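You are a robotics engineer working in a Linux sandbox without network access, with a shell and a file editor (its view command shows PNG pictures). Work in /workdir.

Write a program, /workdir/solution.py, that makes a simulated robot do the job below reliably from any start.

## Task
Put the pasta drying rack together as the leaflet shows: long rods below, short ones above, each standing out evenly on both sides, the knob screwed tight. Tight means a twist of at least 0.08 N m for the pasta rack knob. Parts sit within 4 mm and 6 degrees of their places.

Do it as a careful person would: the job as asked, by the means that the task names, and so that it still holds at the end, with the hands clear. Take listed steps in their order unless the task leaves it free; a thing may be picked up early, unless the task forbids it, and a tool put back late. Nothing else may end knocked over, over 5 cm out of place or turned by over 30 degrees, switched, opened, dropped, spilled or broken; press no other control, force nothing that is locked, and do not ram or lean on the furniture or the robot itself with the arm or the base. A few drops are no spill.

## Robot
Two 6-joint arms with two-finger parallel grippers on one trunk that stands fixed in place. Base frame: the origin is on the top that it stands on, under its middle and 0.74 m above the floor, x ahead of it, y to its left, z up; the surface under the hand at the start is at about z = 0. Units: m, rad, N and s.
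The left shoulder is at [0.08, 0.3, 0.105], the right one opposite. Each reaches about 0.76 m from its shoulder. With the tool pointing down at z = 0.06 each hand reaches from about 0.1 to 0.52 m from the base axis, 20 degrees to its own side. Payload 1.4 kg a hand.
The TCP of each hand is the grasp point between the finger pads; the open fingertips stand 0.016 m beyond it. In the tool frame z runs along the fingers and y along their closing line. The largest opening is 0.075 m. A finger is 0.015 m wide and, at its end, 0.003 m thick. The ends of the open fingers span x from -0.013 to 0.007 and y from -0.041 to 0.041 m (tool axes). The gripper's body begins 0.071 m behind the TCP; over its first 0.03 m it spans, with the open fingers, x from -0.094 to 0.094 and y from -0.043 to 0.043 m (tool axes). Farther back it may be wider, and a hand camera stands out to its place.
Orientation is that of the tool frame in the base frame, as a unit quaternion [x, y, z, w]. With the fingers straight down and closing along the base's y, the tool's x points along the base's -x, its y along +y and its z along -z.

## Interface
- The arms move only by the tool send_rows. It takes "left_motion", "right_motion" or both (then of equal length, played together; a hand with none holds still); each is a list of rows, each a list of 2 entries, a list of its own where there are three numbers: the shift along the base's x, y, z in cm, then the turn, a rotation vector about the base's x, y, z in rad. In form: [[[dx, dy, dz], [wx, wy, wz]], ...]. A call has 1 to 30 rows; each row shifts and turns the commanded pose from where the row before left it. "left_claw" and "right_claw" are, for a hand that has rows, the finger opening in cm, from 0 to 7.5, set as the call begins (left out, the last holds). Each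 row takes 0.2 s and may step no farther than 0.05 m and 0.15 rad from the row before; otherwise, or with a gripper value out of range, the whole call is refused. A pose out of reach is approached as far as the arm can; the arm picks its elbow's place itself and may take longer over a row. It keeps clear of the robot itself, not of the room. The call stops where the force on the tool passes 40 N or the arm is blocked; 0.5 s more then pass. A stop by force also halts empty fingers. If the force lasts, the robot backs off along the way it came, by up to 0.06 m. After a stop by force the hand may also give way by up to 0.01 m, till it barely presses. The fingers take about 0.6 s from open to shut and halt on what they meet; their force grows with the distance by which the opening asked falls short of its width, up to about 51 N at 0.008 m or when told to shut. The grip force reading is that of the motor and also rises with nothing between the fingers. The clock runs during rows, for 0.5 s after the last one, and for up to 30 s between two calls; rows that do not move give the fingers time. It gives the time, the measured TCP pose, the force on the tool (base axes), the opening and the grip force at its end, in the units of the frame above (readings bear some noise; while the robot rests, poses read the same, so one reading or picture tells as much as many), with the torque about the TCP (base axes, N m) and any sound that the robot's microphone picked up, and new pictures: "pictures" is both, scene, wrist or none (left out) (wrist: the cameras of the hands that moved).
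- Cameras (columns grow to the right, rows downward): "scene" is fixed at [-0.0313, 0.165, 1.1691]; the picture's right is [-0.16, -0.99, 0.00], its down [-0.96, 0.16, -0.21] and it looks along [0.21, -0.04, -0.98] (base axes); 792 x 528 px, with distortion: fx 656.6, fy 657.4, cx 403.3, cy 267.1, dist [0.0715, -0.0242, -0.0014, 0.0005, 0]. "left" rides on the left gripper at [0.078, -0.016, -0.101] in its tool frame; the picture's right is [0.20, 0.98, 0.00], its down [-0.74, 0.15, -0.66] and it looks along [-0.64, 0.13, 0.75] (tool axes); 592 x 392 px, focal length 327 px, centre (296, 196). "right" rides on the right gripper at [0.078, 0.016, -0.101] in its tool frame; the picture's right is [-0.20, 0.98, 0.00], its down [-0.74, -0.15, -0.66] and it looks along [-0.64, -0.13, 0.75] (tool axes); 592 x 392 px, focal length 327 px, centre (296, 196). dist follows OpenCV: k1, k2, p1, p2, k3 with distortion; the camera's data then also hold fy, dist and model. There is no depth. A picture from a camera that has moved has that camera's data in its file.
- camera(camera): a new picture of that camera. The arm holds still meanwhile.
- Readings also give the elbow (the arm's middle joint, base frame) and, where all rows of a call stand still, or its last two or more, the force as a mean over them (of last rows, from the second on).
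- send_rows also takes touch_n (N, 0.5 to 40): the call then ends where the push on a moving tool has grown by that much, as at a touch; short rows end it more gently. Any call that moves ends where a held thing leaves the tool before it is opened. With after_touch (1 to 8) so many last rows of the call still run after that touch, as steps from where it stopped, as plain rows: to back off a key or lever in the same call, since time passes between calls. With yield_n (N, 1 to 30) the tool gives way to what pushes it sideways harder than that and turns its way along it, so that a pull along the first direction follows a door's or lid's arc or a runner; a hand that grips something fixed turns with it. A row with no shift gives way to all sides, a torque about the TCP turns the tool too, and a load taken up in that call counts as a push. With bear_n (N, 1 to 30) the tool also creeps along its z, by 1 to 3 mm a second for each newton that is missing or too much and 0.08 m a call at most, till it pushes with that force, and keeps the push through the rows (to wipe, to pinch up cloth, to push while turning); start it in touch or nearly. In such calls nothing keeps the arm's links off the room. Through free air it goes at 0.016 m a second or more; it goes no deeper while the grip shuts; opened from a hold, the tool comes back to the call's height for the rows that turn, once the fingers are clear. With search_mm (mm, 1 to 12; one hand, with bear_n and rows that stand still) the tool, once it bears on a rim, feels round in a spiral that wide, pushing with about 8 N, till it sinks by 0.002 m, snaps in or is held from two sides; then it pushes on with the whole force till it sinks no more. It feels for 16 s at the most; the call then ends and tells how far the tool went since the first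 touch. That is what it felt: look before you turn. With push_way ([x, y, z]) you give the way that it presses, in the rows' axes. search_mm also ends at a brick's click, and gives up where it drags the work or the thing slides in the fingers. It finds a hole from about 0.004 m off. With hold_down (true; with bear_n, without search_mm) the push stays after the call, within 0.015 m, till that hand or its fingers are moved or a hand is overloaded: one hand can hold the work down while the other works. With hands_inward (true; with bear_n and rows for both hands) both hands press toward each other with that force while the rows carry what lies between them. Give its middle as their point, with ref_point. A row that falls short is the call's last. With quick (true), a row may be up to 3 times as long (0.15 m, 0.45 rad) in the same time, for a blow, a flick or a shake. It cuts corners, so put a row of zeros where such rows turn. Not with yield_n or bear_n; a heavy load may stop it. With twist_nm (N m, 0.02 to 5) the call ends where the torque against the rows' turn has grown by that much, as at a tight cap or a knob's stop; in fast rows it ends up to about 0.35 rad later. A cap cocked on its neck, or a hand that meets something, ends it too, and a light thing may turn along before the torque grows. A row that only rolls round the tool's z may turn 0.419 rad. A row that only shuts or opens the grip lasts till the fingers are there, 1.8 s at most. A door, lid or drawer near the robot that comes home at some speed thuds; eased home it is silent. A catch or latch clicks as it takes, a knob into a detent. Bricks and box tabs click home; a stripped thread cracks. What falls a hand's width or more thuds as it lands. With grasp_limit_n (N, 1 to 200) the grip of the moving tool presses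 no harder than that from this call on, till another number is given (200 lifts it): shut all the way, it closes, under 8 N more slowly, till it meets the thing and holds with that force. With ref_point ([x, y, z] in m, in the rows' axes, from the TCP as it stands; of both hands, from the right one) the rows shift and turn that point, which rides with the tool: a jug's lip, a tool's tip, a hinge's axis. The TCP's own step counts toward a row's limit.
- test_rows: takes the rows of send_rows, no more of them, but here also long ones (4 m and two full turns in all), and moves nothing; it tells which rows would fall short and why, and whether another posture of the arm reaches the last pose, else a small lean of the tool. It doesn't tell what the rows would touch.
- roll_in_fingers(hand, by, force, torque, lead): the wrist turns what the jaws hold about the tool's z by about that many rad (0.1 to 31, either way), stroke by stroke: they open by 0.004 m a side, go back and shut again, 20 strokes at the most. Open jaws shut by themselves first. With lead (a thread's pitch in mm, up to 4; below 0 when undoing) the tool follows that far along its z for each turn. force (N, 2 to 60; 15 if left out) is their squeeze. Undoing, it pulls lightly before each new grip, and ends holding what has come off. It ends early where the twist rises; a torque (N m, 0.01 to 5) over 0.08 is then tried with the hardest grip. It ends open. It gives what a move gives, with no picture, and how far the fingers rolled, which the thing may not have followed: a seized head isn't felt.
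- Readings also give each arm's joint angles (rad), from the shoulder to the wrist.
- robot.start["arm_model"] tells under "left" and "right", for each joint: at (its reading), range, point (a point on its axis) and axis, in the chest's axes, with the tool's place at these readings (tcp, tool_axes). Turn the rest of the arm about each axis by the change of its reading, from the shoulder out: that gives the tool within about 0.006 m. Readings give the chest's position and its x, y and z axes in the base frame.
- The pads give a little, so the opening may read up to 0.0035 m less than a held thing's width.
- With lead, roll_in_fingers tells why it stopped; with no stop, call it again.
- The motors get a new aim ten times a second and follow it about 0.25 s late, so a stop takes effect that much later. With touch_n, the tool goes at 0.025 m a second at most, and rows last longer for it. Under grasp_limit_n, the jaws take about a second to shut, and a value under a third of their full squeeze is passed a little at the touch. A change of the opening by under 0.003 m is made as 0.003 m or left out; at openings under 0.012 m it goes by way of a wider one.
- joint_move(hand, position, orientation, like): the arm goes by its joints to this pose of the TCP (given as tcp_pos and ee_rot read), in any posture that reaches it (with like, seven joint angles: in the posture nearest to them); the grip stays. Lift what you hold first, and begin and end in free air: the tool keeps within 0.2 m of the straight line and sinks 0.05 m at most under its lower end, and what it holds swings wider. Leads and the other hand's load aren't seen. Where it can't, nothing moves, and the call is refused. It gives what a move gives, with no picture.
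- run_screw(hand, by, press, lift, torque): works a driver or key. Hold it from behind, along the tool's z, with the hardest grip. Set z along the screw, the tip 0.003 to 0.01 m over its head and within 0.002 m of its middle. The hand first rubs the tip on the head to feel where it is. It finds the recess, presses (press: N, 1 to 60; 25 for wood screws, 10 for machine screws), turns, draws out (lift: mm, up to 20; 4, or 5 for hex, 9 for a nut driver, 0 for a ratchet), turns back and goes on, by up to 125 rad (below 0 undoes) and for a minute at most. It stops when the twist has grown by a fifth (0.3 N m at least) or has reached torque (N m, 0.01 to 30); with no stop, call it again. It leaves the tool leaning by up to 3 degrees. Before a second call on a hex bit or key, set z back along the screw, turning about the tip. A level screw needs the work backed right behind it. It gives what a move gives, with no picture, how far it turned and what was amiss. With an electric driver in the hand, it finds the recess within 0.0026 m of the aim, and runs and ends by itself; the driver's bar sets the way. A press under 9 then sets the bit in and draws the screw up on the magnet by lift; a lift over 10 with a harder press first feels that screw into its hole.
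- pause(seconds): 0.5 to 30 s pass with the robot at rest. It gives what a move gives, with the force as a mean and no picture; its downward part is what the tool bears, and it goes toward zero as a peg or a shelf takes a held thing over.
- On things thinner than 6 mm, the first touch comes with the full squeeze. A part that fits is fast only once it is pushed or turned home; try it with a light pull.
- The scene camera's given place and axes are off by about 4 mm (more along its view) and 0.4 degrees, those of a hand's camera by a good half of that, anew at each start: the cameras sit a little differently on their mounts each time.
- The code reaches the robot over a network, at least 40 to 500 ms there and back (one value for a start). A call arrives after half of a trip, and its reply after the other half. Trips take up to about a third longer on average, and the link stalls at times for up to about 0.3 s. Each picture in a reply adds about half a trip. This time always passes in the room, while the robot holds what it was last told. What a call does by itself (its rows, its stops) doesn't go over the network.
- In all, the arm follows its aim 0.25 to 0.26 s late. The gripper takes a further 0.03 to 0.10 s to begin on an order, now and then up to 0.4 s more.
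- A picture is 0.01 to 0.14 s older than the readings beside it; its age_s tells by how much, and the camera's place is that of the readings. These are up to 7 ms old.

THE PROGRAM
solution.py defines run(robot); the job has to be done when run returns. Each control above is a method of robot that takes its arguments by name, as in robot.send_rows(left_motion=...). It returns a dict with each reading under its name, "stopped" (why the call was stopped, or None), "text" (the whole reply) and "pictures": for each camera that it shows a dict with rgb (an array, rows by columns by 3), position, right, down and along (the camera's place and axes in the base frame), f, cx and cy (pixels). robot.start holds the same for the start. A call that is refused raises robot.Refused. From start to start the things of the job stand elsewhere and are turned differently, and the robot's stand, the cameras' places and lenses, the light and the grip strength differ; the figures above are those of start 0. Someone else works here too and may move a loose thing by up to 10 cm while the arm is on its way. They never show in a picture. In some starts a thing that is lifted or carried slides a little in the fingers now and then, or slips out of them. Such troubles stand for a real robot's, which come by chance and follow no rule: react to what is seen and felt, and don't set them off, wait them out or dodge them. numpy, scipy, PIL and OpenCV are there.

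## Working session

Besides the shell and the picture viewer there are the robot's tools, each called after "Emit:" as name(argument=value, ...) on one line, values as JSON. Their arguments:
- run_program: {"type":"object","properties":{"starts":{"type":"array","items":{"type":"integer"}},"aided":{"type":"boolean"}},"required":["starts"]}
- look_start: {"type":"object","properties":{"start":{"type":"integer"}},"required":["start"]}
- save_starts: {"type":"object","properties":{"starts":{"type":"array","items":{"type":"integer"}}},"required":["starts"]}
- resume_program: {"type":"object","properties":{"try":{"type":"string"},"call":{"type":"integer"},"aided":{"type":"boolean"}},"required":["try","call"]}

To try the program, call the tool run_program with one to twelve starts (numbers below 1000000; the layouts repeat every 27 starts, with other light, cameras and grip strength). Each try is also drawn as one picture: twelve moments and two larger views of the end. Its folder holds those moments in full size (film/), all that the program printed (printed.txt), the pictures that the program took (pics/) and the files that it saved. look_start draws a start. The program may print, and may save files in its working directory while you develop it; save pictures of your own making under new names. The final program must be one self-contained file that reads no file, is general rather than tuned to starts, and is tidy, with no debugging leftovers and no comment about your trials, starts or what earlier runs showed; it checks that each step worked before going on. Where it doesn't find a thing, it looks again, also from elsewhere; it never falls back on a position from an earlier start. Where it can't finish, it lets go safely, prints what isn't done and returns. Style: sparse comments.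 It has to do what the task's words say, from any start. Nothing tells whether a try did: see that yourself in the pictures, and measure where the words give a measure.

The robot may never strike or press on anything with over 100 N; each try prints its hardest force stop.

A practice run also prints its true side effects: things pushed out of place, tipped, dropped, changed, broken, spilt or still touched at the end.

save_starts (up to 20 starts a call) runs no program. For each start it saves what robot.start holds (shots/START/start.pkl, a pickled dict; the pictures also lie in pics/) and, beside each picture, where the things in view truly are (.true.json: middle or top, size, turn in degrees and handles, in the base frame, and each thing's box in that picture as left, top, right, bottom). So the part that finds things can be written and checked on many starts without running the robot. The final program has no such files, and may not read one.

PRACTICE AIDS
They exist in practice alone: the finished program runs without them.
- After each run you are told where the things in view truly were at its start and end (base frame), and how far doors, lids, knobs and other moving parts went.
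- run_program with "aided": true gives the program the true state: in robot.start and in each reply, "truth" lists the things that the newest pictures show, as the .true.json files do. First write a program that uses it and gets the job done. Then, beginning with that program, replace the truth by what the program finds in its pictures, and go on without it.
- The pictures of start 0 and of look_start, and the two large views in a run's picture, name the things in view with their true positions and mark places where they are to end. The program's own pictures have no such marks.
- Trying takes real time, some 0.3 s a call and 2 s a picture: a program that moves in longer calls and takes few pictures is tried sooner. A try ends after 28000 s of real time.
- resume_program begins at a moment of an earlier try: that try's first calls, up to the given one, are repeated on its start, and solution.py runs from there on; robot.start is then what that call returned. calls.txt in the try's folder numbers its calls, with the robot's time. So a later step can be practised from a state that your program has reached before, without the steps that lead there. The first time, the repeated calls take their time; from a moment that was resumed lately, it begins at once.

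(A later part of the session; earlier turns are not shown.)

```bash
cd /workdir && cat dev/src/d_vision.py dev/src/e_arm.py
```

```text
# ---------------------------------------------------------------- vision

def likeness(rgb, colour):
    r, g, b = np.moveaxis(np.log(rgb + 6), -1, 0)
    if colour == 'wood':
        return ramp(r - b, 0.25, 0.45) * ramp(g - b - 0.8 * (r - g), -0.03, 0.1) * ramp(r - g, 0.02, 0.12)
    if colour == 'rod':
        return ramp(r - g, 0.1, 0.22) * ramp(g - b - 1.1 * (r - g), 0.06, -0.04) * ramp(r - g, 0.9, 0.7)
    if colour == 'red':
        return ramp(r - g - 0.7 * (g - b), 0.35, 0.55)
    return ramp(g, 4.0, 4.6) * ramp(b - r, 0.22, 0.1)


def sample(image, uv):
    flat = uv.reshape(-1, 2).astype(np.float32)
    grid = np.pad(flat, ((0, -len(flat) % 1024 + 1024), (0, 0))).reshape(-1, 1024, 2)
    values = cv2.remap(image, grid, None, cv2.INTER_LINEAR)
    return values.reshape(-1, *image.shape[2:])[:len(flat)].reshape(*uv.shape[:-1], *image.shape[2:])


def camera_pose(picture):
    axes = np.array([picture['right'], picture['down'], picture['along']]).T
    return frame(Rotation.from_matrix(axes).as_matrix(), picture['position'])


def pixels(camera, points, f, centre):
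    ahead = carry(inverse(camera), points)
    return ahead[..., :2] / np.maximum(ahead[..., 2:], 1e-3) * f + centre, ahead[..., 2]


def silhouette(shape, outlines):
    mask = np.zeros(shape, np.uint8)
    for uv in outlines:
        cv2.fillConvexPoly(mask, cv2.convexHull(uv.clip(-9000, 9000).round().astype(np.int32)), 1)
    return mask


class View:
    """A picture, white-balanced, with the places masked where the robot is in the way."""

    def __init__(self, picture, camera, arms):
        self.camera, self.f = camera, float(picture['f'])
        self.centre = np.array([picture['cx'], picture['cy']]) - 0.5
        self.pose = camera.pose
        rgb = np.asarray(picture['rgb'], np.float32)
        self.free = np.ones(rgb.shape[:2], np.float32)
        if picture.get('dist') is not None:
            lens = np.array([[self.f, 0, self.centre[0]], [0, self.f, self.centre[1]], [0, 0, 1]])
            given = lens + np.diag([0, picture.get('fy', self.f) - self.f, 0])
            rgb, self.free = (cv2.undistort(a, given, np.array(picture['dist'], float), None, lens) for a in (rgb, self.free))
        for ball in np.vstack([MAST] + [arm.balls()[WRIST_END if arm is camera.parent else FINGER_END:] for arm in arms]):
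            uv, depth = self.project(ball[:3])
            if depth > 0.03 and abs(uv).max() < 2000:
                cv2.circle(self.free, tuple(int(c) for c in uv), int(self.f * ball[3] / depth), 0, -1)
        if camera.parent:
            cast = np.median(rgb[self.hand(camera.parent, 0)] + 3, 0)
        else:
            uv = self.project(np.mgrid[0.05:0.6:0.02, -0.5:0.5:0.02, 0:1].reshape(3, -1).T)[0]
            cast = np.median(sample(rgb, uv)[sample(self.free, uv) > 0.9], 0) / [0.78, 1, 1.17]
        self.rgb = (rgb * np.clip(cast[1] / cast, 0.7, 1.4)).astype(np.float32)
        r, g, b = cv2.split(cv2.GaussianBlur(self.rgb, (0, 0), 1.5) + 10)
        for arm in arms:
            near = self.hand(arm, 0.003 if arm is camera.parent else 0.01)
            self.free[(r < 1.2 * b) & (self.hand(arm, 0) | near & (b < 1.15 * r) & (g < 120))] = 0
        self.free = cv2.erode(self.free, np.ones((7, 7), np.uint8), borderValue=0)
        self.likeness, self.maps, self.open = {}, {}, self.free

    def project(self, points):
        return pixels(self.pose, points, self.f, self.centre)

    def shows(self, points, things):
        """Whether the points are in the picture, with neither the robot nor the things before them."""
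        uv, depth = self.project(points)
        shown = (depth > 0.03) & (sample(self.free, uv) > 0.99)
        for thing in things:
            back = inverse(thing.pose)
            for drum in thing.shape.drums:
                shown &= ~hits_drum(carry(back, self.pose[:3, 3]), carry(back, points), drum, 1.5 * MM)
        return shown

    def cover(self, solids):
        return silhouette(self.free.shape, [uv for uv, depth in map(self.project, solids) if depth.min() > 0.01])

    def hand(self, arm, margin):
        halo = margin * np.vstack([np.eye(3), -np.eye(3)])
        return self.cover(carry(arm.pose, np.vstack(solid[:, None] + halo)) for solid in gripper_solids(arm.opening)) > 0

    def blank(self, things):
        """Leaves the things' pixels out of the colour maps."""
        taken = self.cover(carry(thing.pose, solid) for thing in things for solid in thing.shape.solids)
        self.maps, self.open = {}, self.free * (1 - cv2.dilate(taken, np.ones((5, 5), np.uint8)))

    def map(self, colour):
        """For each pixel, how like the colour it is and whether it counts."""
        if colour not in self.likeness:
            self.likeness[colour] = cv2.GaussianBlur(likeness(cv2.GaussianBlur(self.rgb, (0, 0), 0.8), colour), (0, 0), 0.8)
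        if colour not in self.maps:
            self.maps[colour] = np.dstack([self.likeness[colour] * self.open, self.open]).astype(np.float32)
        return self.maps[colour]


def rate(views, shape, poses):
    """How well the shape's colour shows at each of the poses (about 0 to 1)."""
    points = carry(poses, shape.probes[:, :3])
    total = 0
    for view in views:
        uv, depth = view.project(points)
        total = total + sample(view.map(shape.colour), uv) * ((depth > 0.03) * view.f / 500 / (abs(depth) + 0.2))[..., None]
    return (total[..., 0] + 0.003) / (total[..., 1] + 0.01) @ shape.probes[:, 3]


def contour(view, thing, others):
    """Visible points on the thing's edges: place in its own frame, pixel, outward direction and kind."""
    T = thing.pose
    M = inverse(view.pose) @ T
    eye = inverse(M)[:3, 3]
    curves, outlines = [(*edge, -1) for edge in thing.shape.marks(eye)], []
    body = thing.shape.solids[0]
    facing = spin(swing(EZ, unit(unit(body[[body[:, 2].argmin(), body[:, 2].argmax()]] - eye).sum(0)) + 1e-6))

    def flatten(points):
        rays = (points - eye) @ facing
        return (1000 * rays[:, :2] / np.maximum(rays[:, 2:], 1e-3)).astype(np.float32)

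    for i, solid in enumerate(thing.shape.solids):
        corners = solid[cv2.convexHull(flatten(solid), returnPoints=False)[:, 0]]
        curves.append((*loop(corners, OUTLINE), i))
        outlines.append(flatten(corners))
    rows = []
    for a, b, kind, solid in curves:
        length = np.r_[0, np.cumsum(norm(b - a, axis=1))]
        n = int(np.clip(length[-1] * view.f / norm((a + b).mean(0) / 2 - eye) / (4, 3, 9)[kind], 6, 160))
        at = np.interp((np.arange(n) + 0.5) / n * length[-1], length, np.arange(len(length)))
        k = at.astype(int)
        places = a[k] + (b - a)[k] * (at - k)[:, None]
        N = np.cross(places - eye, (b - a)[k])
        if kind != CREASE:
            N *= np.sign(np.sum(N * (places - a.mean(0)), 1))[:, None] * (1 if kind == OUTLINE else -1)
        rows.append(np.c_[places, unit((N @ M[:3, :3].T)[:, :2]), np.full(n, kind), np.full(n, solid)])
    rows = np.vstack(rows)
    world = carry(T, rows[:, :3])
    shown = view.shows(world, [other for other in others if other is not thing])
    for i, outline in enumerate(outlines):
        foreign = np.flatnonzero(shown & (rows[:, 5] == OUTLINE) & (rows[:, 6] != i))
        shown[foreign] = [cv2.pointPolygonTest(outline, p.tolist(), True) < -3 for p in flatten(rows[foreign, :3])]
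    return rows[shown, :3], view.project(world[shown])[0], rows[shown, 3:5], rows[shown, 5].astype(int)


def find_edges(view, colour, uv, normal, kind, reach):
    """The best edge across each contour point: its distance in pixels and whether there is one."""
    t = np.arange(-reach - 3.5, reach + 3.6, 0.5)
    across = uv[:, None] + normal[:, None] * t[:, None]
    tangent = normal[:, None, ::-1] * [1, -1] * np.where(kind == CREASE, 2.0, 0.6)[:, None, None]
    profile = sum(sample(view.rgb, across + tangent * s) for s in (-2, -1, 0, 1, 2)) / 5

    def at(step):
        return profile[:, 6 + step:len(t) - 6 + step]

    inside, outside = at(-5), at(5)
    change = (at(1) + at(2) - at(-1) - at(-2)) / 2
    strength = norm(change, axis=2)
    own, beyond = (np.maximum(likeness(c, colour), 0.4 * ramp((c[..., 0] + 6) / (c[..., 2] + 6), 1.0, 1.2)) for c in (inside, outside))
    darker = ramp(outside[..., 0] / (inside[..., 0] + 1), 0.9, 0.7) * (change[..., 0] < 0)
    merit = own * np.choose(kind[:, None], [1 - 0.75 * beyond, darker, beyond * (abs(t[6:-6]) < 2.6)])
    merit *= np.sqrt(strength) * np.exp(-0.7 * (t[6:-6] / reach) ** 2) * (sample(view.free, across[:, 6:-6]) > 0.99)
    left, middle, right = strength[:, :-2], strength[:, 1:-1], strength[:, 2:]
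    merit = merit[:, 1:-1] * (middle >= left) * (middle > right) * (middle > np.where(kind == CREASE, 5, 7)[:, None])
    best = np.arange(len(uv)), merit.argmax(1)
    fine = 0.25 * (left[best] - right[best]) / np.minimum(left[best] - 2 * middle[best] + right[best], -1e-6)
    return t[7:-7][best[1]] + np.clip(fine, -0.3, 0.3), merit[best] > 0.3


class Match:
    """The edges that a view shows near a thing's contour."""

    def __init__(self, view, thing, others, reach):
        self.view, self.thing = view, thing
        self.points, uv, self.normal, self.kind = contour(view, thing, others)
        self.offset, self.found = find_edges(view, thing.shape.colour, uv, self.normal, self.kind, reach)
        self.found &= (self.kind != CREASE) | (reach <= 3)
        self.edge = uv + self.normal * self.offset[:, None]
        # Outlines and holes may look a little too wide, and the whole thing a little too large.
        spokes = uv - uv.sum(0) / max(len(uv), 1)
        larger = np.sum(spokes * self.normal, 1) / norm(spokes, axis=1).max(initial=1)
        size = np.hypot(0.3, 0.2 * MM * view.f / norm(carry(thing.pose, self.points) - view.pose[:3, 3], axis=1))
        self.slack = 0.7 + 1.5 * size
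        self.flaws = np.c_[self.kind == OUTLINE, self.kind == HOLE_RIM, larger] * size[:, None]

    def misfit(self):
        """Pixels from each edge to the contour, and their slopes over the belief."""
        world = carry(self.thing.pose, self.points)
        uv, depth = self.view.project(world)
        slope = np.c_[self.normal * self.view.f, -np.sum(self.normal * (uv - self.view.centre), 1)] / depth[:, None]
        slope = slope @ self.view.pose[:3, :3].T
        J = np.c_[slope, np.cross(world, slope)] @ (self.thing.jacobian() - self.view.camera.jacobian())
        return np.sum(self.normal * (uv - self.edge), 1), J

    def share(self, *kinds):
        """The share of the contour that lies on edges."""
        chosen = np.isin(self.kind, kinds or (OUTLINE, HOLE_RIM))
        return np.sum(chosen & self.found & (abs(self.offset) < self.slack)) / max(chosen.sum(), 14)

    def ends(self):
        """The same for what tells the place along the thing's axis."""
        if not isinstance(self.thing.shape, Rod):
            return self.share()
        inside = self.thing.shape.half - abs(self.points[:, 2])
        weights = (inside < 0.015) + 2 * (inside < 0.003)
        return np.sum(weights * self.found * (abs(self.offset) < self.slack)) / max(weights.sum(), 12)


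def polish(views, shape, T, doubt, rounds=5, count=300):
    """A random search for the nudge of T, within the doubt, that rates best; gives it and its score."""
    dice = np.random.default_rng(0)
    mean, scatter, stiffness = np.zeros(6), doubt * 1.5, np.linalg.pinv(doubt)
    for _ in range(rounds):
        steps = np.vstack([mean, dice.multivariate_normal(mean, scatter, count, check_valid='ignore')])
        scores = rate(views, shape, T @ nudge(steps))
        best = np.argsort(0.004 * np.sum(steps @ stiffness * steps, 1) - scores)[:count // 15]
        mean, scatter = steps[best[0]], np.cov(steps[best].T) + 0.03 * scatter
    return mean, scores[best[0]]


def line_up(view, thing):
    """Moves the belief's mean so that the thing roughly covers its colour in the view."""
    belief, T = thing.belief, thing.pose
    J = np.linalg.solve(twists(T), thing.jacobian() - view.camera.jacobian())
    doubt = J @ belief.P @ J.T
    if np.sqrt(np.trace(doubt[:3, :3]) + 0.01 * np.trace(doubt[3:5, 3:5])) > 0.015 * gap(T, view.pose)[0]:
        step = polish([view], thing.shape, T, doubt)[0]
        belief.x += belief.P @ J.T @ np.linalg.solve(doubt + spread(0.3, 0.1), step)
        view.pose = view.camera.pose


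def fit(view, things, others, rough):
    """An iterated Kalman update that lays the things' contours on the view's edges; gives matches and surprise."""
    belief = view.camera.belief
    prior, n = belief.x.copy(), len(belief.x)
    P = block_diag(belief.P, np.eye(3 * len(things)))
    view.pose = view.camera.pose
    for thing in things * rough:
        line_up(view, thing)
    for span in (12, 8, 5, 3, 2):
        matches = [Match(view, thing, others, span) for thing in things]
        for scale in (0.8, 0.4, 0.25):
            H, pull = np.zeros_like(P), np.zeros(len(P))
            for i, match in enumerate(matches):
                r, J = match.misfit()
                w = match.found / (1 + (r / (scale * span + 0.2)) ** 2) ** 2 * np.where(match.kind == HOLE_RIM, 0.6, 1)
                w /= (0.2 * span) ** 2 * (1 + w.sum() / 60)
                wide = np.c_[J, np.kron(np.eye(len(things))[i], match.flaws)]
                H += wide.T * w @ wide
                pull += wide.T * w @ (J @ (belief.x - prior) - r)
            posterior = np.linalg.solve(np.eye(len(P)) + P @ H, P)
            step = posterior @ pull
            belief.x = prior + step[:n]
            view.pose = view.camera.pose
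    belief.P = (posterior + posterior.T)[:n, :n] / 2
    for match in matches:
        match.offset = -match.misfit()[0]
    return matches, step @ (pull - H @ step)


def scan_axis(view, rod, others):
    """How far a rod has to slide along its axis to match the stripe that it makes in the view."""
    step, reach = 0.0005, 100
    n = round(rod.shape.half / step)
    axis = carry(rod.pose, on_axis(*np.arange(-n - reach, n + reach + 1) * step))
    lines = axis + unit(np.cross(axis - view.pose[:3, 3], rod.pose[:3, 2])) * np.array([-8.5, -3, 0, 3, 8.5])[:, None, None] * MM
    shown = view.shows(lines, [other for other in others if other is not rod]).all(0)
    tone = np.log(cv2.blur(sample(view.rgb, view.project(lines)[0]), (5, 1)) + 12) @ (np.eye(3) - 0.2)
    core = tone[1:4].mean(0)
    own = ramp(core[:, 0] - core[:, 1], 0.05, 0.15)
    stripe = own * ramp(np.minimum(norm(tone[0] - tone[1], axis=1), norm(tone[4] - tone[3], axis=1)), 0.03, 0.12)
    cut = ramp(norm(np.roll(core, 5, 0) - np.roll(core, -5, 0), axis=1), 0.05, 0.3) * np.roll(shown, 5) * np.roll(shown, -5)
    total = np.cumsum((stripe - 0.4) * shown - cut) * step / 0.008
    first = np.arange(8, 2 * reach - 7)
    last = first + 2 * n
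    scores = total[last - 5] - total[first + 5] + cut[first] * own[first + 5] + cut[last] * own[last - 5]
    return (first[np.argmax(scores - 0.3 * abs(first / reach - 1))] - reach) * step


def scan_table(views, shape, places):
    """The best-rated pose of a shape that rests at one of the places, and its score."""
    resting = shape.restings[0]
    centre = carry(resting, shape.probes[shape.probes[:, 3] > 0, :3]).mean(0)
    seen = sum(sample(view.map(shape.colour), view.project(places + centre)[0]) for view in views)
    places = places[seen[:, 0] > 0.3 * seen[:, 1] + 0.05]
    if not len(places):
        return None, 0
    places = np.random.default_rng(0).permutation(places)[:900]
    scores = np.array([rate(views, shape, shift(places) @ turn(Z, yaw) @ resting) for yaw in shape.yaws])
    found = []
    for j in np.argsort(-scores.max(0))[:4]:
        T = shift(places[j]) @ turn(Z, shape.yaws[scores[:, j].argmax()]) @ resting
        step, score = polish(views, shape, T, level_doubt(T, shape, [9, 9, 0], [0, 0, 3 * (len(shape.yaws) > 1)]))
        found.append((T @ nudge(step), score))
    return max(found, key=lambda find: find[1])


# ---------------------------------------------------------------- moving one arm

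class Arm(Linkage):
    """Postures and poses given to an arm are true ones; it works out the readings and leads them past friction."""

    FRICTION = np.array([5.7, 5.5, 9, 11, 10, 7.4]) * 1e-3
    LOAD_FRICTION = np.array([0, 1.1, 0, 0, 0, 0]) * 1e-3
    DROOP = np.array([0, 0.4, 0.3, 0, 0, 0]) * 1e-3
    STIFFNESS = np.array([80, 80, 80, 20, 20, 20])

    def __init__(self, cell, name):
        super().__init__(cell.belief, name, read_joints(name, cell.robot.start))
        self.cell, self.held, self.busy, self.claim = cell, None, False, NO_BALLS
        self.note(cell.robot.start)
        self.aim, self.aim_doubt = chain(self.side, self.read)[6], 1

    def note(self, reply):
        self.take_reading(read_joints(self.name, reply))
        self.opening = reply[self.name + '_gripper_width']

    def load(self):
        """Balls round what the hand holds, in the tool's axes."""
        return place_balls(self.held.seen_from(self), self.held.shape.balls) if self.held else NO_BALLS

    def balls(self, q=None, opening=None, load=NO_BALLS):
        links = self.links(self.joints if q is None else q)
        return np.concatenate([arm_balls(links, self.opening if opening is None else opening), place_balls(links[6], load)], -2)

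    def room(self, T):
        return joint_room(self.posture(T) - self.error(self.terms)) / 0.2 - 0.15

    def holding(self, T):
        """The pose of the hand that puts what it holds at T."""
        return T @ inverse(self.held.seen_from(self))

    def lost_hold(self):
        return self.held is not None and self.opening < self.held.shape.width - 0.007

    def send(self, aims, opening=None):
        rows = []
        for aim in aims:
            row = np.array([(aim - self.aim)[:3, 3] * 100, spin_of(aim @ inverse(self.aim))])
            pieces = int(max(norm(row[0]) / 4.9, norm(row[1]) / 0.148)) + 1
            rows += [(row / pieces).tolist()] * pieces
            self.aim = aim
        claw = {} if opening is None else {self.name + '_claw': opening * 100}
        for i in range(0, len(rows), 30):
            try:
                reply = self.cell.robot.send_rows(**{self.name + '_motion': rows[i:i + 30]}, **claw)
                trouble = reply['stopped'] or 'out of reach' * ('out of reach' in reply['text'])
                for arm in self.cell.arms:
                    arm.note(reply)
            except self.cell.robot.Refused as refusal:
                trouble = f'refused, {refusal}'
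            if trouble:
                self.aim, self.aim_doubt = chain(self.side, self.read)[6], 20
                raise Setback(f'the {self.name} arm stopped: {trouble}')
            if self.lost_hold():
                raise Setback(f'the {self.held.name} has left the fingers')

    def set_jaws(self, opening):
        self.send([self.aim] * 3, opening)

    def aim_for(self, q, way, press=0):
        """The aim that brings the joints to q when they come the given way (+1, -1, or 0 to rest), pressing down (N)."""
        torque, T = weight_torques(self.side, q), chain(self.side, q)[6]
        point = carry(T @ self.held.local, self.held.shape.middle) if self.held else T[:3, 3]
        lift = (self.held.shape.weight if self.held else 0) - press
        lead = ((self.FRICTION + self.LOAD_FRICTION * abs(torque)) * way - self.DROOP * torque
                + np.r_[EZ, np.cross(point, EZ)] @ screws(self.side, q) * lift / self.STIFFNESS)
        return chain(self.side, np.clip(self.reading_for(q) + lead, JOINT_LOW + 0.005, JOINT_HIGH - 0.005))[6]

    def learn(self, T, drift=0.1):
        """Takes a part of what a free move missed pose T by as an error in the record of the robot's aim."""
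        self.aim_doubt = gain = (self.aim_doubt + drift) / (self.aim_doubt + drift + 1)
        off = inverse(T) @ self.pose
        self.aim = self.aim @ nudge(gain * np.r_[off[:3, 3].clip(-0.008, 0.008), spin_of(off).clip(-0.03, 0.03)])

    def drive(self, path, pace=1.0, opening=None, press=0):
        """Follows a dense path of postures, easing in and out."""
        path = np.vstack([self.joints, path])
        tools = chain(self.side, path)[6]
        far, wide = gap(tools[:-1], tools[1:])
        time = np.r_[0, np.cumsum(np.max([far / 0.04, wide / 0.13, abs(np.diff(path, axis=0)).max(1) / 0.15], 0) + 1e-9)] / pace
        steps = np.cumsum(np.r_[0.3, 0.7, np.ones(int(time[-1])), 0.7, 0.3, 0.1])
        stops = np.array([np.interp(steps / steps[-1] * time[-1], time, joint) for joint in path.T]).T
        aims, way = [], np.zeros(6)
        for i, (before, q) in enumerate(zip(np.vstack([path[0], stops]), stops)):
            way = np.clip(way + (q - before) / 0.002, -1, 1)
            aims.append(self.aim_for(q, way, min(press, 6 * (i + 1))))
        self.send(aims + [aims[-1]] * (3 if press > 6 else 1) + [self.aim_for(path[-1], 0)], opening)

    def follow(self, poses, pace=0.5, **options):
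        path = self.posture(poses)
        if joint_room(path).min() < -0.08:
            raise Setback(f'the {self.name} arm cannot go that way')
        self.drive(path, pace, **options)

    def glide(self, T, pace=0.5, **options):
        self.follow(line(self.pose, T), pace, **options)

    def settle(self, T, within, onward, point=np.zeros(3), tries=6):
        """Comes at pose T again and again, each joint from the same side, until a point of the hand is on its line."""
        goal = self.posture(T)
        run_up = goal - self.posture(shift(-0.005 * onward) @ T)
        way = np.where(run_up < -0.001, -1, 1)
        run_up = way * np.clip(abs(run_up), 0.008, 0.04)
        for _ in range(tries):
            off = carry(self.pose, point) - carry(T, point)
            if norm(off - 0.7 * (off @ onward) * onward) < within and gap(self.pose, T)[1] < 0.015:
                break
            if gap(self.pose, T)[0] > 0.004 or gap(self.pose, T)[1] > 0.03:
                self.glide(T, 0.3)
            else:
                self.send([self.aim_for(goal - run_up, -way)] * 2
                          + [self.aim_for(goal - run_up * s, way) for s in (0.8, 0.4, 0.1, 0, 0)] + [self.aim_for(goal, 0.5 * way)])
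            self.learn(T, 0.6)
```

```bash
cd /workdir && cat dev/src/f_cell.py dev/src/g_survey.py
```

```text
# ---------------------------------------------------------------- both arms among the things on the table

PARKS = np.array([[swung, *fold, 0, 0] for fold in ((-0.6, 1.65, 1.25), (-0.45, 1.25, 1.3), (-0.15, 0.65, 1.3))
                  for swung in (0, 0.5, 1, 1.5)])
MARGIN = 0.02
Guess = namedtuple('Guess', 'merit matches worst surprise jolted state')


class Cell:
    """Finds ways and viewpoints for the arms and keeps the belief in step with the pictures."""

    def __init__(self, robot):
        self.robot, self.belief, self.dice = robot, Belief(), np.random.default_rng(0)
        self.arms = [Arm(self, name) for name in ('left', 'right')]
        self.scene_camera = Thing(self.belief, 'scene')
        self.scene_camera.put(camera_pose(robot.start['pictures']['scene']), spread([4, 4, 8], 0.4))
        picture = robot.start['pictures']['left']
        self.lens, self.picture_size = (picture['f'], np.array([picture['cx'], picture['cy']])), np.shape(picture['rgb'])[:2]
        self.things, self.rack, self.at_hand = [], [], None
        self.bounds = np.array([[-0.25, -0.45, 0.06], [0.44, 0.43, 1]])

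    def add(self, name, shape):
        self.things.append(Thing(self.belief, name, shape))
        return self.things[-1]

    def other(self, arm):
        return self.arms[arm is self.arms[0]]

    def obstacles(self, *without, rack_move=np.eye(4)):
        without = [*without, *(arm.held for arm in self.arms)]
        return {thing: rack_move @ thing.pose if thing in self.rack else thing.pose
                for thing in self.things if thing.known and thing not in without}

    def clearance(self, arm, q, obstacles, opening=None, load=None, touch=None, strangers=NO_BALLS):
        """The least gap of each posture. Given things that the load may touch, it and the fingers may come near to all."""
        balls = arm.balls(q, opening, arm.load() if load is None else load)
        moving = np.delete(balls, [ARM_END - 2, ARM_END - 1], -2)
        centres, radii = moving[..., :3], moving[..., 3]
        index = np.arange(radii.shape[-1])
        carried = index >= ARM_END - 2
        close, outer = ((index < FINGER_END) | carried) & (touch is not None), (index < HAND_END) | carried
        gaps = centres[..., 2] - radii + close * (0.004 + carried)
        for thing, T in obstacles.items():
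            apart = thing.shape.distance(carry(inverse(T), centres)) - radii
            gaps = np.minimum(gaps, apart + carried * (thing in (touch or ())))
        gaps *= np.where(close, 4, 1)
        room = np.minimum(centres - self.bounds[0], self.bounds[1] - centres).min(-1) - radii + MARGIN
        own = ball_gaps(moving[..., outer, :], balls[..., WRIST_END + 1:ARM_END, :]).min(-1)
        return np.minimum(np.min([gaps, room, ball_gaps(moving, np.vstack([MAST, strangers])) - 0.01], (0, -1)), own)

    def ease(self, arm, T, obstacles, load=None, **how):
        """Near 1 where the hand can take pose T with room to spare; below 0 where it cannot."""
        ease = arm.room(T)
        able = ease > 0
        if able.any():
            load = load[able] if np.ndim(load) > 2 else load
            ease[able] = np.minimum(ease[able], self.clearance(arm, arm.posture(T[able]), obstacles, load=load, **how) / 0.03 - 0.1)
        return np.tanh(ease)

    def route(self, arm, goal):
        """Postures that lead to the goal, from trees grown at both ends; None if there is no way."""
        start, other = arm.joints, self.other(arm)
        how = dict(obstacles=self.obstacles(), load=arm.load(), strangers=other.balls(load=other.load()))
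        ends = np.array([start, goal])
        tight = self.clearance(arm, ends, **how) - 0.002
        if tight[1] < -0.006:
            return None

        def between(a, b):
            return np.linspace(a, b, int(norm(b - a) / 0.035) + 2)

        def free(path):
            need = np.minimum(MARGIN, (tight + 0.04 * norm(path[:, None] - ends, axis=2)).min(1))
            return np.cumprod((self.clearance(arm, path, **how) > need) & (joint_room(path) > min(0, *joint_room(ends) - 0.01))).sum()

        def joins(a, b):
            return free(between(a, b)) == len(between(a, b))

        trees, corners = ([[start]], [[goal]]), [start, goal] if joins(start, goal) else None
        for i in range(600):
            if corners:
                break
            mine, theirs = trees[i % 2], trees[1 - i % 2]
            blend = self.dice.dirichlet([1, 1, 1]) @ [start, goal, np.r_[ends[i % 2, 0], -0.4, 1.2, 1, ends[i % 2, 4:]]]
            target = np.clip(blend + self.dice.normal(0, min(0.1 + i / 80, 0.8), 6), JOINT_LOW + 0.15, JOINT_HIGH - 0.15)
            target[2] = np.clip(target[2], 0.6, 2.7)
            branch = min(mine, key=lambda b: norm(b[-1] - target))
            path = between(branch[-1], target)
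            reached = free(path)
            if reached > 3:
                mine.append(branch + [path[reached - 2]])
                near = min(theirs, key=lambda b: norm(b[-1] - mine[-1][-1]))
                if joins(mine[-1][-1], near[-1]):
                    corners = (mine[-1] + near[::-1])[::1 - 2 * (i % 2)]
        if not corners:
            return None
        path = np.vstack([between(a, b) for a, b in zip(corners, corners[1:])])
        for _ in range(20 * (len(corners) > 2)):
            i, j = np.sort(self.dice.integers(len(path), size=2))
            if joins(path[i], path[j]):
                path = np.vstack([path[:i], between(path[i], path[j]), path[j:]])
        return path

    def move(self, arm, goal, **options):
        other = self.other(arm)
        self.make_room(other, arm.balls(goal, load=arm.load()))
        path = self.route(arm, goal)
        if path is None and not other.busy:
            self.park(other, arm.balls(goal, load=arm.load()))
            path = self.route(arm, goal)
        if path is None:
            raise Setback(f'no free way for the {arm.name} arm')
        arm.drive(path, **options)
        arm.learn(arm.links(goal)[6])

    def make_room(self, arm, balls):
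        if not arm.busy and ball_gaps(arm.balls()[:ARM_END - 3], balls).min() < 0.025:
            self.park(arm, balls)

    def park(self, arm, balls=NO_BALLS):
        other = self.other(arm)
        postures = PARKS * [arm.side, 1, 1, 1, 1, 1]
        gaps = self.clearance(arm, postures, self.obstacles(), strangers=np.vstack([other.balls(load=other.load()), other.claim, balls]))
        for goal in postures[np.argsort(-np.minimum(gaps, 0.035), kind='stable')[:4]]:
            path = self.route(arm, goal)
            if path is not None:
                return arm.drive(path)
        raise Setback(f'the {arm.name} arm cannot get out of the way')

    def reserve(self, arm, poses):
        """Keeps the other arm away from where this one is going to work."""
        arm.claim = np.vstack(arm.balls(arm.posture(np.array(poses)), OPEN, arm.load()))
        self.make_room(self.other(arm), arm.claim)

    def picture(self, arm=None):
        """A view from an arm's camera or from the scene camera."""
        camera = arm.camera if arm else self.scene_camera
        picture = self.robot.camera(camera=camera.name)['pictures'][camera.name]
        if arm:
            arm.take_reading(joints_for(arm.side, camera_pose(picture) @ inverse(camera_mount(arm.side))))
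        return View(picture, camera, self.arms)

    def in_sight(self, arm, cameras, points):
        """For each camera pose, the share of the points that it would show."""
        hand = silhouette(self.picture_size, [pixels(camera_mount(arm.side), s, *self.lens)[0] for s in gripper_solids(OPEN)])
        free = cv2.erode(1 - hand.astype(np.float32), np.ones((25, 25), np.uint8), borderValue=0)
        shown = sample(free, pixels(cameras, points, *self.lens)[0]) > 0.9
        eyes = cameras[:, None, :3, 3]
        for thing in self.things:
            for drum in thing.shape.drums * thing.known:
                back = inverse(thing.pose)
                own = thing.shape.distance(carry(back, points)) < 0.005
                shown &= own | ~hits_drum(carry(back, eyes), carry(back, points), drum, 0.003)
        for ball in self.other(arm).balls():
            t = np.sum((ball[:3] - eyes) * (points - eyes), -1) / np.sum((points - eyes) ** 2, -1)
            shown &= norm(eyes + (points - eyes) * t.clip(0, 1)[..., None] - ball[:3], axis=-1) > ball[3]
        return shown.mean(1)

    def viewpoint(self, arm, points, distance, dislike):
        """A posture from which the arm's camera shows the points, and its cost."""
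        n, middle, other = 16000, points.mean(0), self.other(arm)
        f, centre = self.lens
        rays = unit(np.c_[(self.dice.uniform((190, 45), (400, 190), (n, 2)) - centre) / f, np.ones(n)])
        R = Rotation.from_quat(self.dice.normal(size=(n, 4))).as_matrix()
        cameras = frame(R, middle - (R @ rays[..., None])[..., 0] * self.dice.uniform(*distance, (n, 1)))
        tools = cameras @ inverse(arm.camera.seen_from(arm))
        strangers = np.vstack([other.balls(load=other.load()), other.claim])
        ease = self.ease(arm, tools, self.obstacles(), opening=OPEN, strangers=strangers)
        cameras, tools, ease = cameras[ease > 0.45], tools[ease > 0.45], ease[ease > 0.45]
        if not len(tools):
            return None, np.inf
        q, sight = arm.posture(tools), cameras[:, :3, 3] - middle
        strain = 0.5 * (1 - ease) + 0.2 * norm(q - arm.joints, axis=1) + ramp(abs(q[:, 0]), 1.1, 1.7) + ramp(tools[:, 2, 2], 0.1, 0.6)
        cost = 4 * (1 - self.in_sight(arm, cameras, points)) + 3 * norm(sight, axis=1) + strain + dislike(unit(sight), q)
        return q[cost.argmin()], cost.min()

    def look_at(self, points, distance, dislike, arm=None):
        """Takes the given arm, or the better of the free ones, to where it sees the points."""
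        arms = [arm] if arm else [free for free in self.arms if not free.busy]
        for extra in (0, 0.05, 0.1, 0.2):
            offers = [(*self.viewpoint(a, points, np.add(distance, extra), dislike), a) for a in arms]
            q, _, arm = min(offers, key=lambda offer: offer[1])
            if q is not None and self.route(arm, q) is not None:
                self.move(arm, q, opening=OPEN)
                return self.picture(arm)
        raise Setback('no place to look from')

    def look_round(self, points, axis, slant, sights, distance=(0.13, 0.38)):
        """Looks at a slant to the axis, from a side that the list of sights does not hold yet, and adds it."""
        def dislike(sight, _):
            alike = [(unit(np.cross(sight, axis)) @ unit(np.cross(old, axis))) ** 2 + 0.3 * sight @ old for old in sights]
            return 2.5 * abs(sight @ axis - slant) + 2.5 * sum(alike) / max(len(sights), 1)

        view = self.look_at(points, distance, dislike)
        sights.append(unit(view.pose[:3, 3] - points.mean(0)))
        return view

    def jolt(self, thing):
        """Allows for the thing having slid in the fingers, or having been pushed a little."""
        if thing.parent in self.arms:
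            thing.loosen(level_doubt(thing.pose, thing.shape, 5, 5))
        else:
            thing = self.rack[0] if thing in self.rack else thing
            thing.loosen(level_doubt(thing.pose, thing.shape, [8, 8, 0], [0, 0, 5]))

    def track(self, view, *things):
        """Fits the things to the view; gives the matches of those that it really shows."""
        before, known = self.belief.state, [thing for thing in self.things if thing.known]
        view.pose = view.camera.pose
        things = [thing for thing in things if np.sum(contour(view, thing, known)[3] == OUTLINE) > 8]
        rod = self.at_hand if self.at_hand and isinstance(self.at_hand.shape, Rod) else None

        def attempt(rough=False, jolted=None, slid=0):
            self.belief.state = before
            if jolted:
                self.jolt(jolted)
            if slid:
                rod.displace(slide(Z, slid))
                rod.loosen(spread([0, 0, 2 + abs(slid) / MM / 2], 0))
            matches, surprise = fit(view, things, known, rough)
            merit = sum(match.share() + 0.4 * (match.thing is rod) * match.ends() for match in matches)
            return Guess(merit - surprise / 200 - 0.15 * bool(jolted) - 0.05 * bool(slid), dict(zip(things, matches)),
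                         min(matches, key=lambda match: match.share(OUTLINE)), surprise, jolted, self.belief.state)

        def adopt(*guesses):
            guess = max(guesses, key=lambda guess: guess.merit)
            self.belief.state = guess.state
            view.pose = view.camera.pose
            return guess

        while things:
            best = adopt(attempt(True), attempt())
            if best.worst.share() < 0.7 or best.surprise > 30:
                best = adopt(best, attempt(True, best.worst.thing))
            if rod in things and best.matches[rod].ends() < 0.8:
                moved = attempt(False, best.jolted, scan_axis(view, rod, known) + (self.belief.x - before[0])[rod.slot][2])
                best = adopt(best, moved) if moved.matches[rod].ends() > 0.65 else adopt(best)
            if best.worst.share(OUTLINE) > 0.5 and best.surprise < 60:
                return best.matches
            things.remove(best.worst.thing)
        self.belief.state = before
        view.pose = view.camera.pose
        return {}


# ---------------------------------------------------------------- finding the parts

TABLE = lattice(np.arange(0, 0.72, 0.006), np.arange(-0.8, 0.8, 0.006), [0])


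def from_above(sight, _):
    return 2 * ramp(sight[:, 2], 0.8, 0.3)


class Bench(Cell):
    """The cell with the rack's parts, and how to find them."""

    def __init__(self, robot):
        super().__init__(robot)
        self.foot, self.post, self.knob = self.add('foot', Foot()), self.add('post', Post()), self.add('knob', Knob())
        long, short = Rod(LONG), Rod(SHORT)
        self.rods = [self.add('long rod', long) for _ in range(4)] + [self.add('short rod', short) for _ in range(3)]
        self.rests = [self.add('long rods', Rest(LONG, 4)), self.add('short rods', Rest(SHORT, 3))]
        self.leaflet = self.add('leaflet', Leaflet())
        self.rack, self.unsure = [self.foot], {self.post, self.knob}

    def survey(self):
        scenes = [self.picture()]
        for arm in self.arms:
            if self.foot.known or arm.pose[2, 3] > 0.2:
                self.park(arm)
            else:
                arm.glide(shift([-0.08, 0, 0.03]) @ arm.pose, 1)
                arm.drive(np.linspace(arm.joints, PARKS[0], 20))
        scenes.append(self.picture())
        self.find(self.foot, scenes[:], 0.25 * EX, 0.45, least=0.4)
        views = scenes + [view for arm in self.arms for view in self.study_rack(5, arm)[-2:]]
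        self.track(self.picture(), self.foot)
        for view in scenes:
            view.pose = self.scene_camera.pose
        middle = self.foot.pose[:3, 3]
        self.find(self.leaflet, views, middle + [0.25, 0.25, 0], least=0.62)
        for rest, rods, side in zip(self.rests, (self.rods[:4], self.rods[4:]), (1, -1)):
            self.find(rest, views, middle + 0.3 * side * EY)
            for rod, T in zip(rods, rest.pose @ rest.shape.seats):
                rod.put(T, level_doubt(T, rod.shape, [2, 2, 0.3], [0.1, 0.1, 0.4]), rest)
        self.find(self.post, views, middle + [0.2, -0.25, 0])
        self.find(self.knob, views, middle - 0.35 * EY)
        self.widen_bounds()

    def widen_bounds(self):
        """The table is free as far out as things lie on it, and a little beyond."""
        spots = np.vstack([carry(thing.pose, thing.shape.solids[0]) for thing in self.things])
        self.bounds[0, 1:] = min(self.bounds[0, 1], -0.55, spots[:, 1].min() - 0.15), -1
        self.bounds[1, :2] = 0.72, max(self.bounds[1, 1], spots[:, 1].max() + 0.05)

    def find(self, thing, views, near, within=0.8, least=0.5):
        """Scans the views for the thing, and adds views of the likeliest unseen places until it shows."""
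        shape = thing.shape
        family = self.rack if thing is self.foot else [other for other in self.things if thing in (other, other.parent)]
        places = TABLE[norm((TABLE - near)[:, :2], axis=1) < within]
        hope = np.exp(-norm(places - near, axis=1) / 0.25)
        for _ in range(10):
            for view in views:
                view.blank([other for other in self.things if other.known and other not in family])
            T, score = scan_table(views, shape, places)
            if score > least:
                return thing.put(T, level_doubt(T, shape, [10, 10, 0.2], [0.05, 0.05, 3]))
            seen = sum(sample(view.free, view.project(places)[0]) * (1 if view.camera.parent else 0.3) for view in views)
            hint = 3 * (norm((places - carry(T, shape.middle))[:, :2], axis=1) < 0.02) if score > 0.3 else 0
            spot = places[np.argmax(hope * (1 + hint) / (seen + 0.3))]
            hope *= ramp(norm(places - spot, axis=1), -0.01, 0.2)
            views.append(self.look_at(spot + lathe([(0.06, 0), (0.15, 0)], 8), (0.3, 0.7), from_above))
        raise Setback(f'the {thing.name} cannot be found')

    def search(self, thing, **how):
        """Finds a thing that is not where it was."""
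        near, views = carry(thing.pose, thing.shape.middle) * [1, 1, 0], [self.picture()]
        for arm in self.arms:
            if not arm.busy:
                self.park(arm)
        self.find(thing, views + [self.picture()], near, **how)

    def study_rack(self, count, arm=None):
        """Fits the rack, and with it the arms' errors, to so many unlike views; gives them."""
        views, postures = [], []

        def dislike(sight, q):
            slant = from_above(sight, q) if len(self.rack) == 1 else 2 * abs(sight[:, 2] - 0.5)
            return slant + sum(1.6 * np.exp(-norm(q - p, axis=1)) for p in postures)

        for _ in range(count + 4):
            near = len(views) > 1
            profile = [(0.02, FOOT_HEIGHT), (0.06 if near else 0.1, FOOT_HEIGHT)] + [(0.02, 0.12), (0.02, 0.22)] * (len(self.rack) > 1)
            view = self.look_at(carry(self.foot.pose, lathe(profile, 8)), (0.18 if near else 0.25, 0.55), dislike, arm)
            postures.append(view.camera.parent.joints)
            if self.track_rack(view):
                views.append(view)
            else:
                self.search(self.foot, within=0.3, least=0.4)
            if len(views) == count:
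                self.unsure.discard(self.foot)
                return views
        raise Setback('the foot is not where it was seen')

    def track_rack(self, view):
        """Fits the rack to the view, however it has been turned; gives the matches."""
        before, foot = self.belief.state, self.foot
        if not self.track(view, *self.rack[:2]):
            foot.loosen(spread([25, 25, 0], 0))
            before = self.belief.state
            if not self.track(view, *self.rack[:2]):
                return {}
        rods, scores = [rod for rod in self.rods if rod in self.rack], []
        for _ in range(60):
            holes = Match(view, self.rack[:2][-1], self.rack, 2).share(HOLE_RIM)
            scores.append(np.mean([holes] + [rate([view], rod.shape, rod.pose) for rod in rods]))
            foot.displace(turn(Z, 3 * DEG))
        self.belief.state = before
        if max(scores) > 1.2 * scores[0] + 0.08:
            foot.displace(turn(Z, wrap(3 * DEG * np.argmax(scores), np.pi)))
            foot.loosen(spread([2, 2, 0], [0, 0, 6]))
        return self.track(view, *self.rack)

    def locate(self, thing):
        if thing not in self.unsure:
            return
        if thing is self.foot:
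            self.study_rack(2)
        elif not self.study(thing):
            self.search(thing)
            if not self.study(thing):
                raise Setback(f'it is not clear how the {thing.name} lies')
        self.unsure.discard(thing)

    def study(self, thing):
        """Looks at a loose part from unlike sides until two views agree on how it lies."""
        shape, sights, seen = thing.shape, [], False
        for _ in range(5):
            points = carry(thing.pose, np.vstack(shape.balls[:, None, :3] + 0.015 * np.vstack([np.eye(3), -np.eye(3)])))
            view = self.look_round(points, EZ, 0.6 if thing is self.knob else 0.8, sights, (0.16, 0.45))
            before = self.belief.state

            def merit(T):
                self.belief.state = before
                if T is not None:
                    thing.put(T, level_doubt(T, shape, [12, 12, 8], 4))
                match = self.track(view, thing).get(thing)
                if not match:
                    return 0
                return match.share(OUTLINE) + match.share(HOLE_RIM) + rate([view], shape, thing.pose) + 0.06 * (T is None)

            best = max([None] * seen + shape.lookalikes(thing.pose), key=merit)
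            if merit(best):
                if best is None:
                    thing.ground()
                    return True
                seen = True
            elif not seen:
                break
        return False
```

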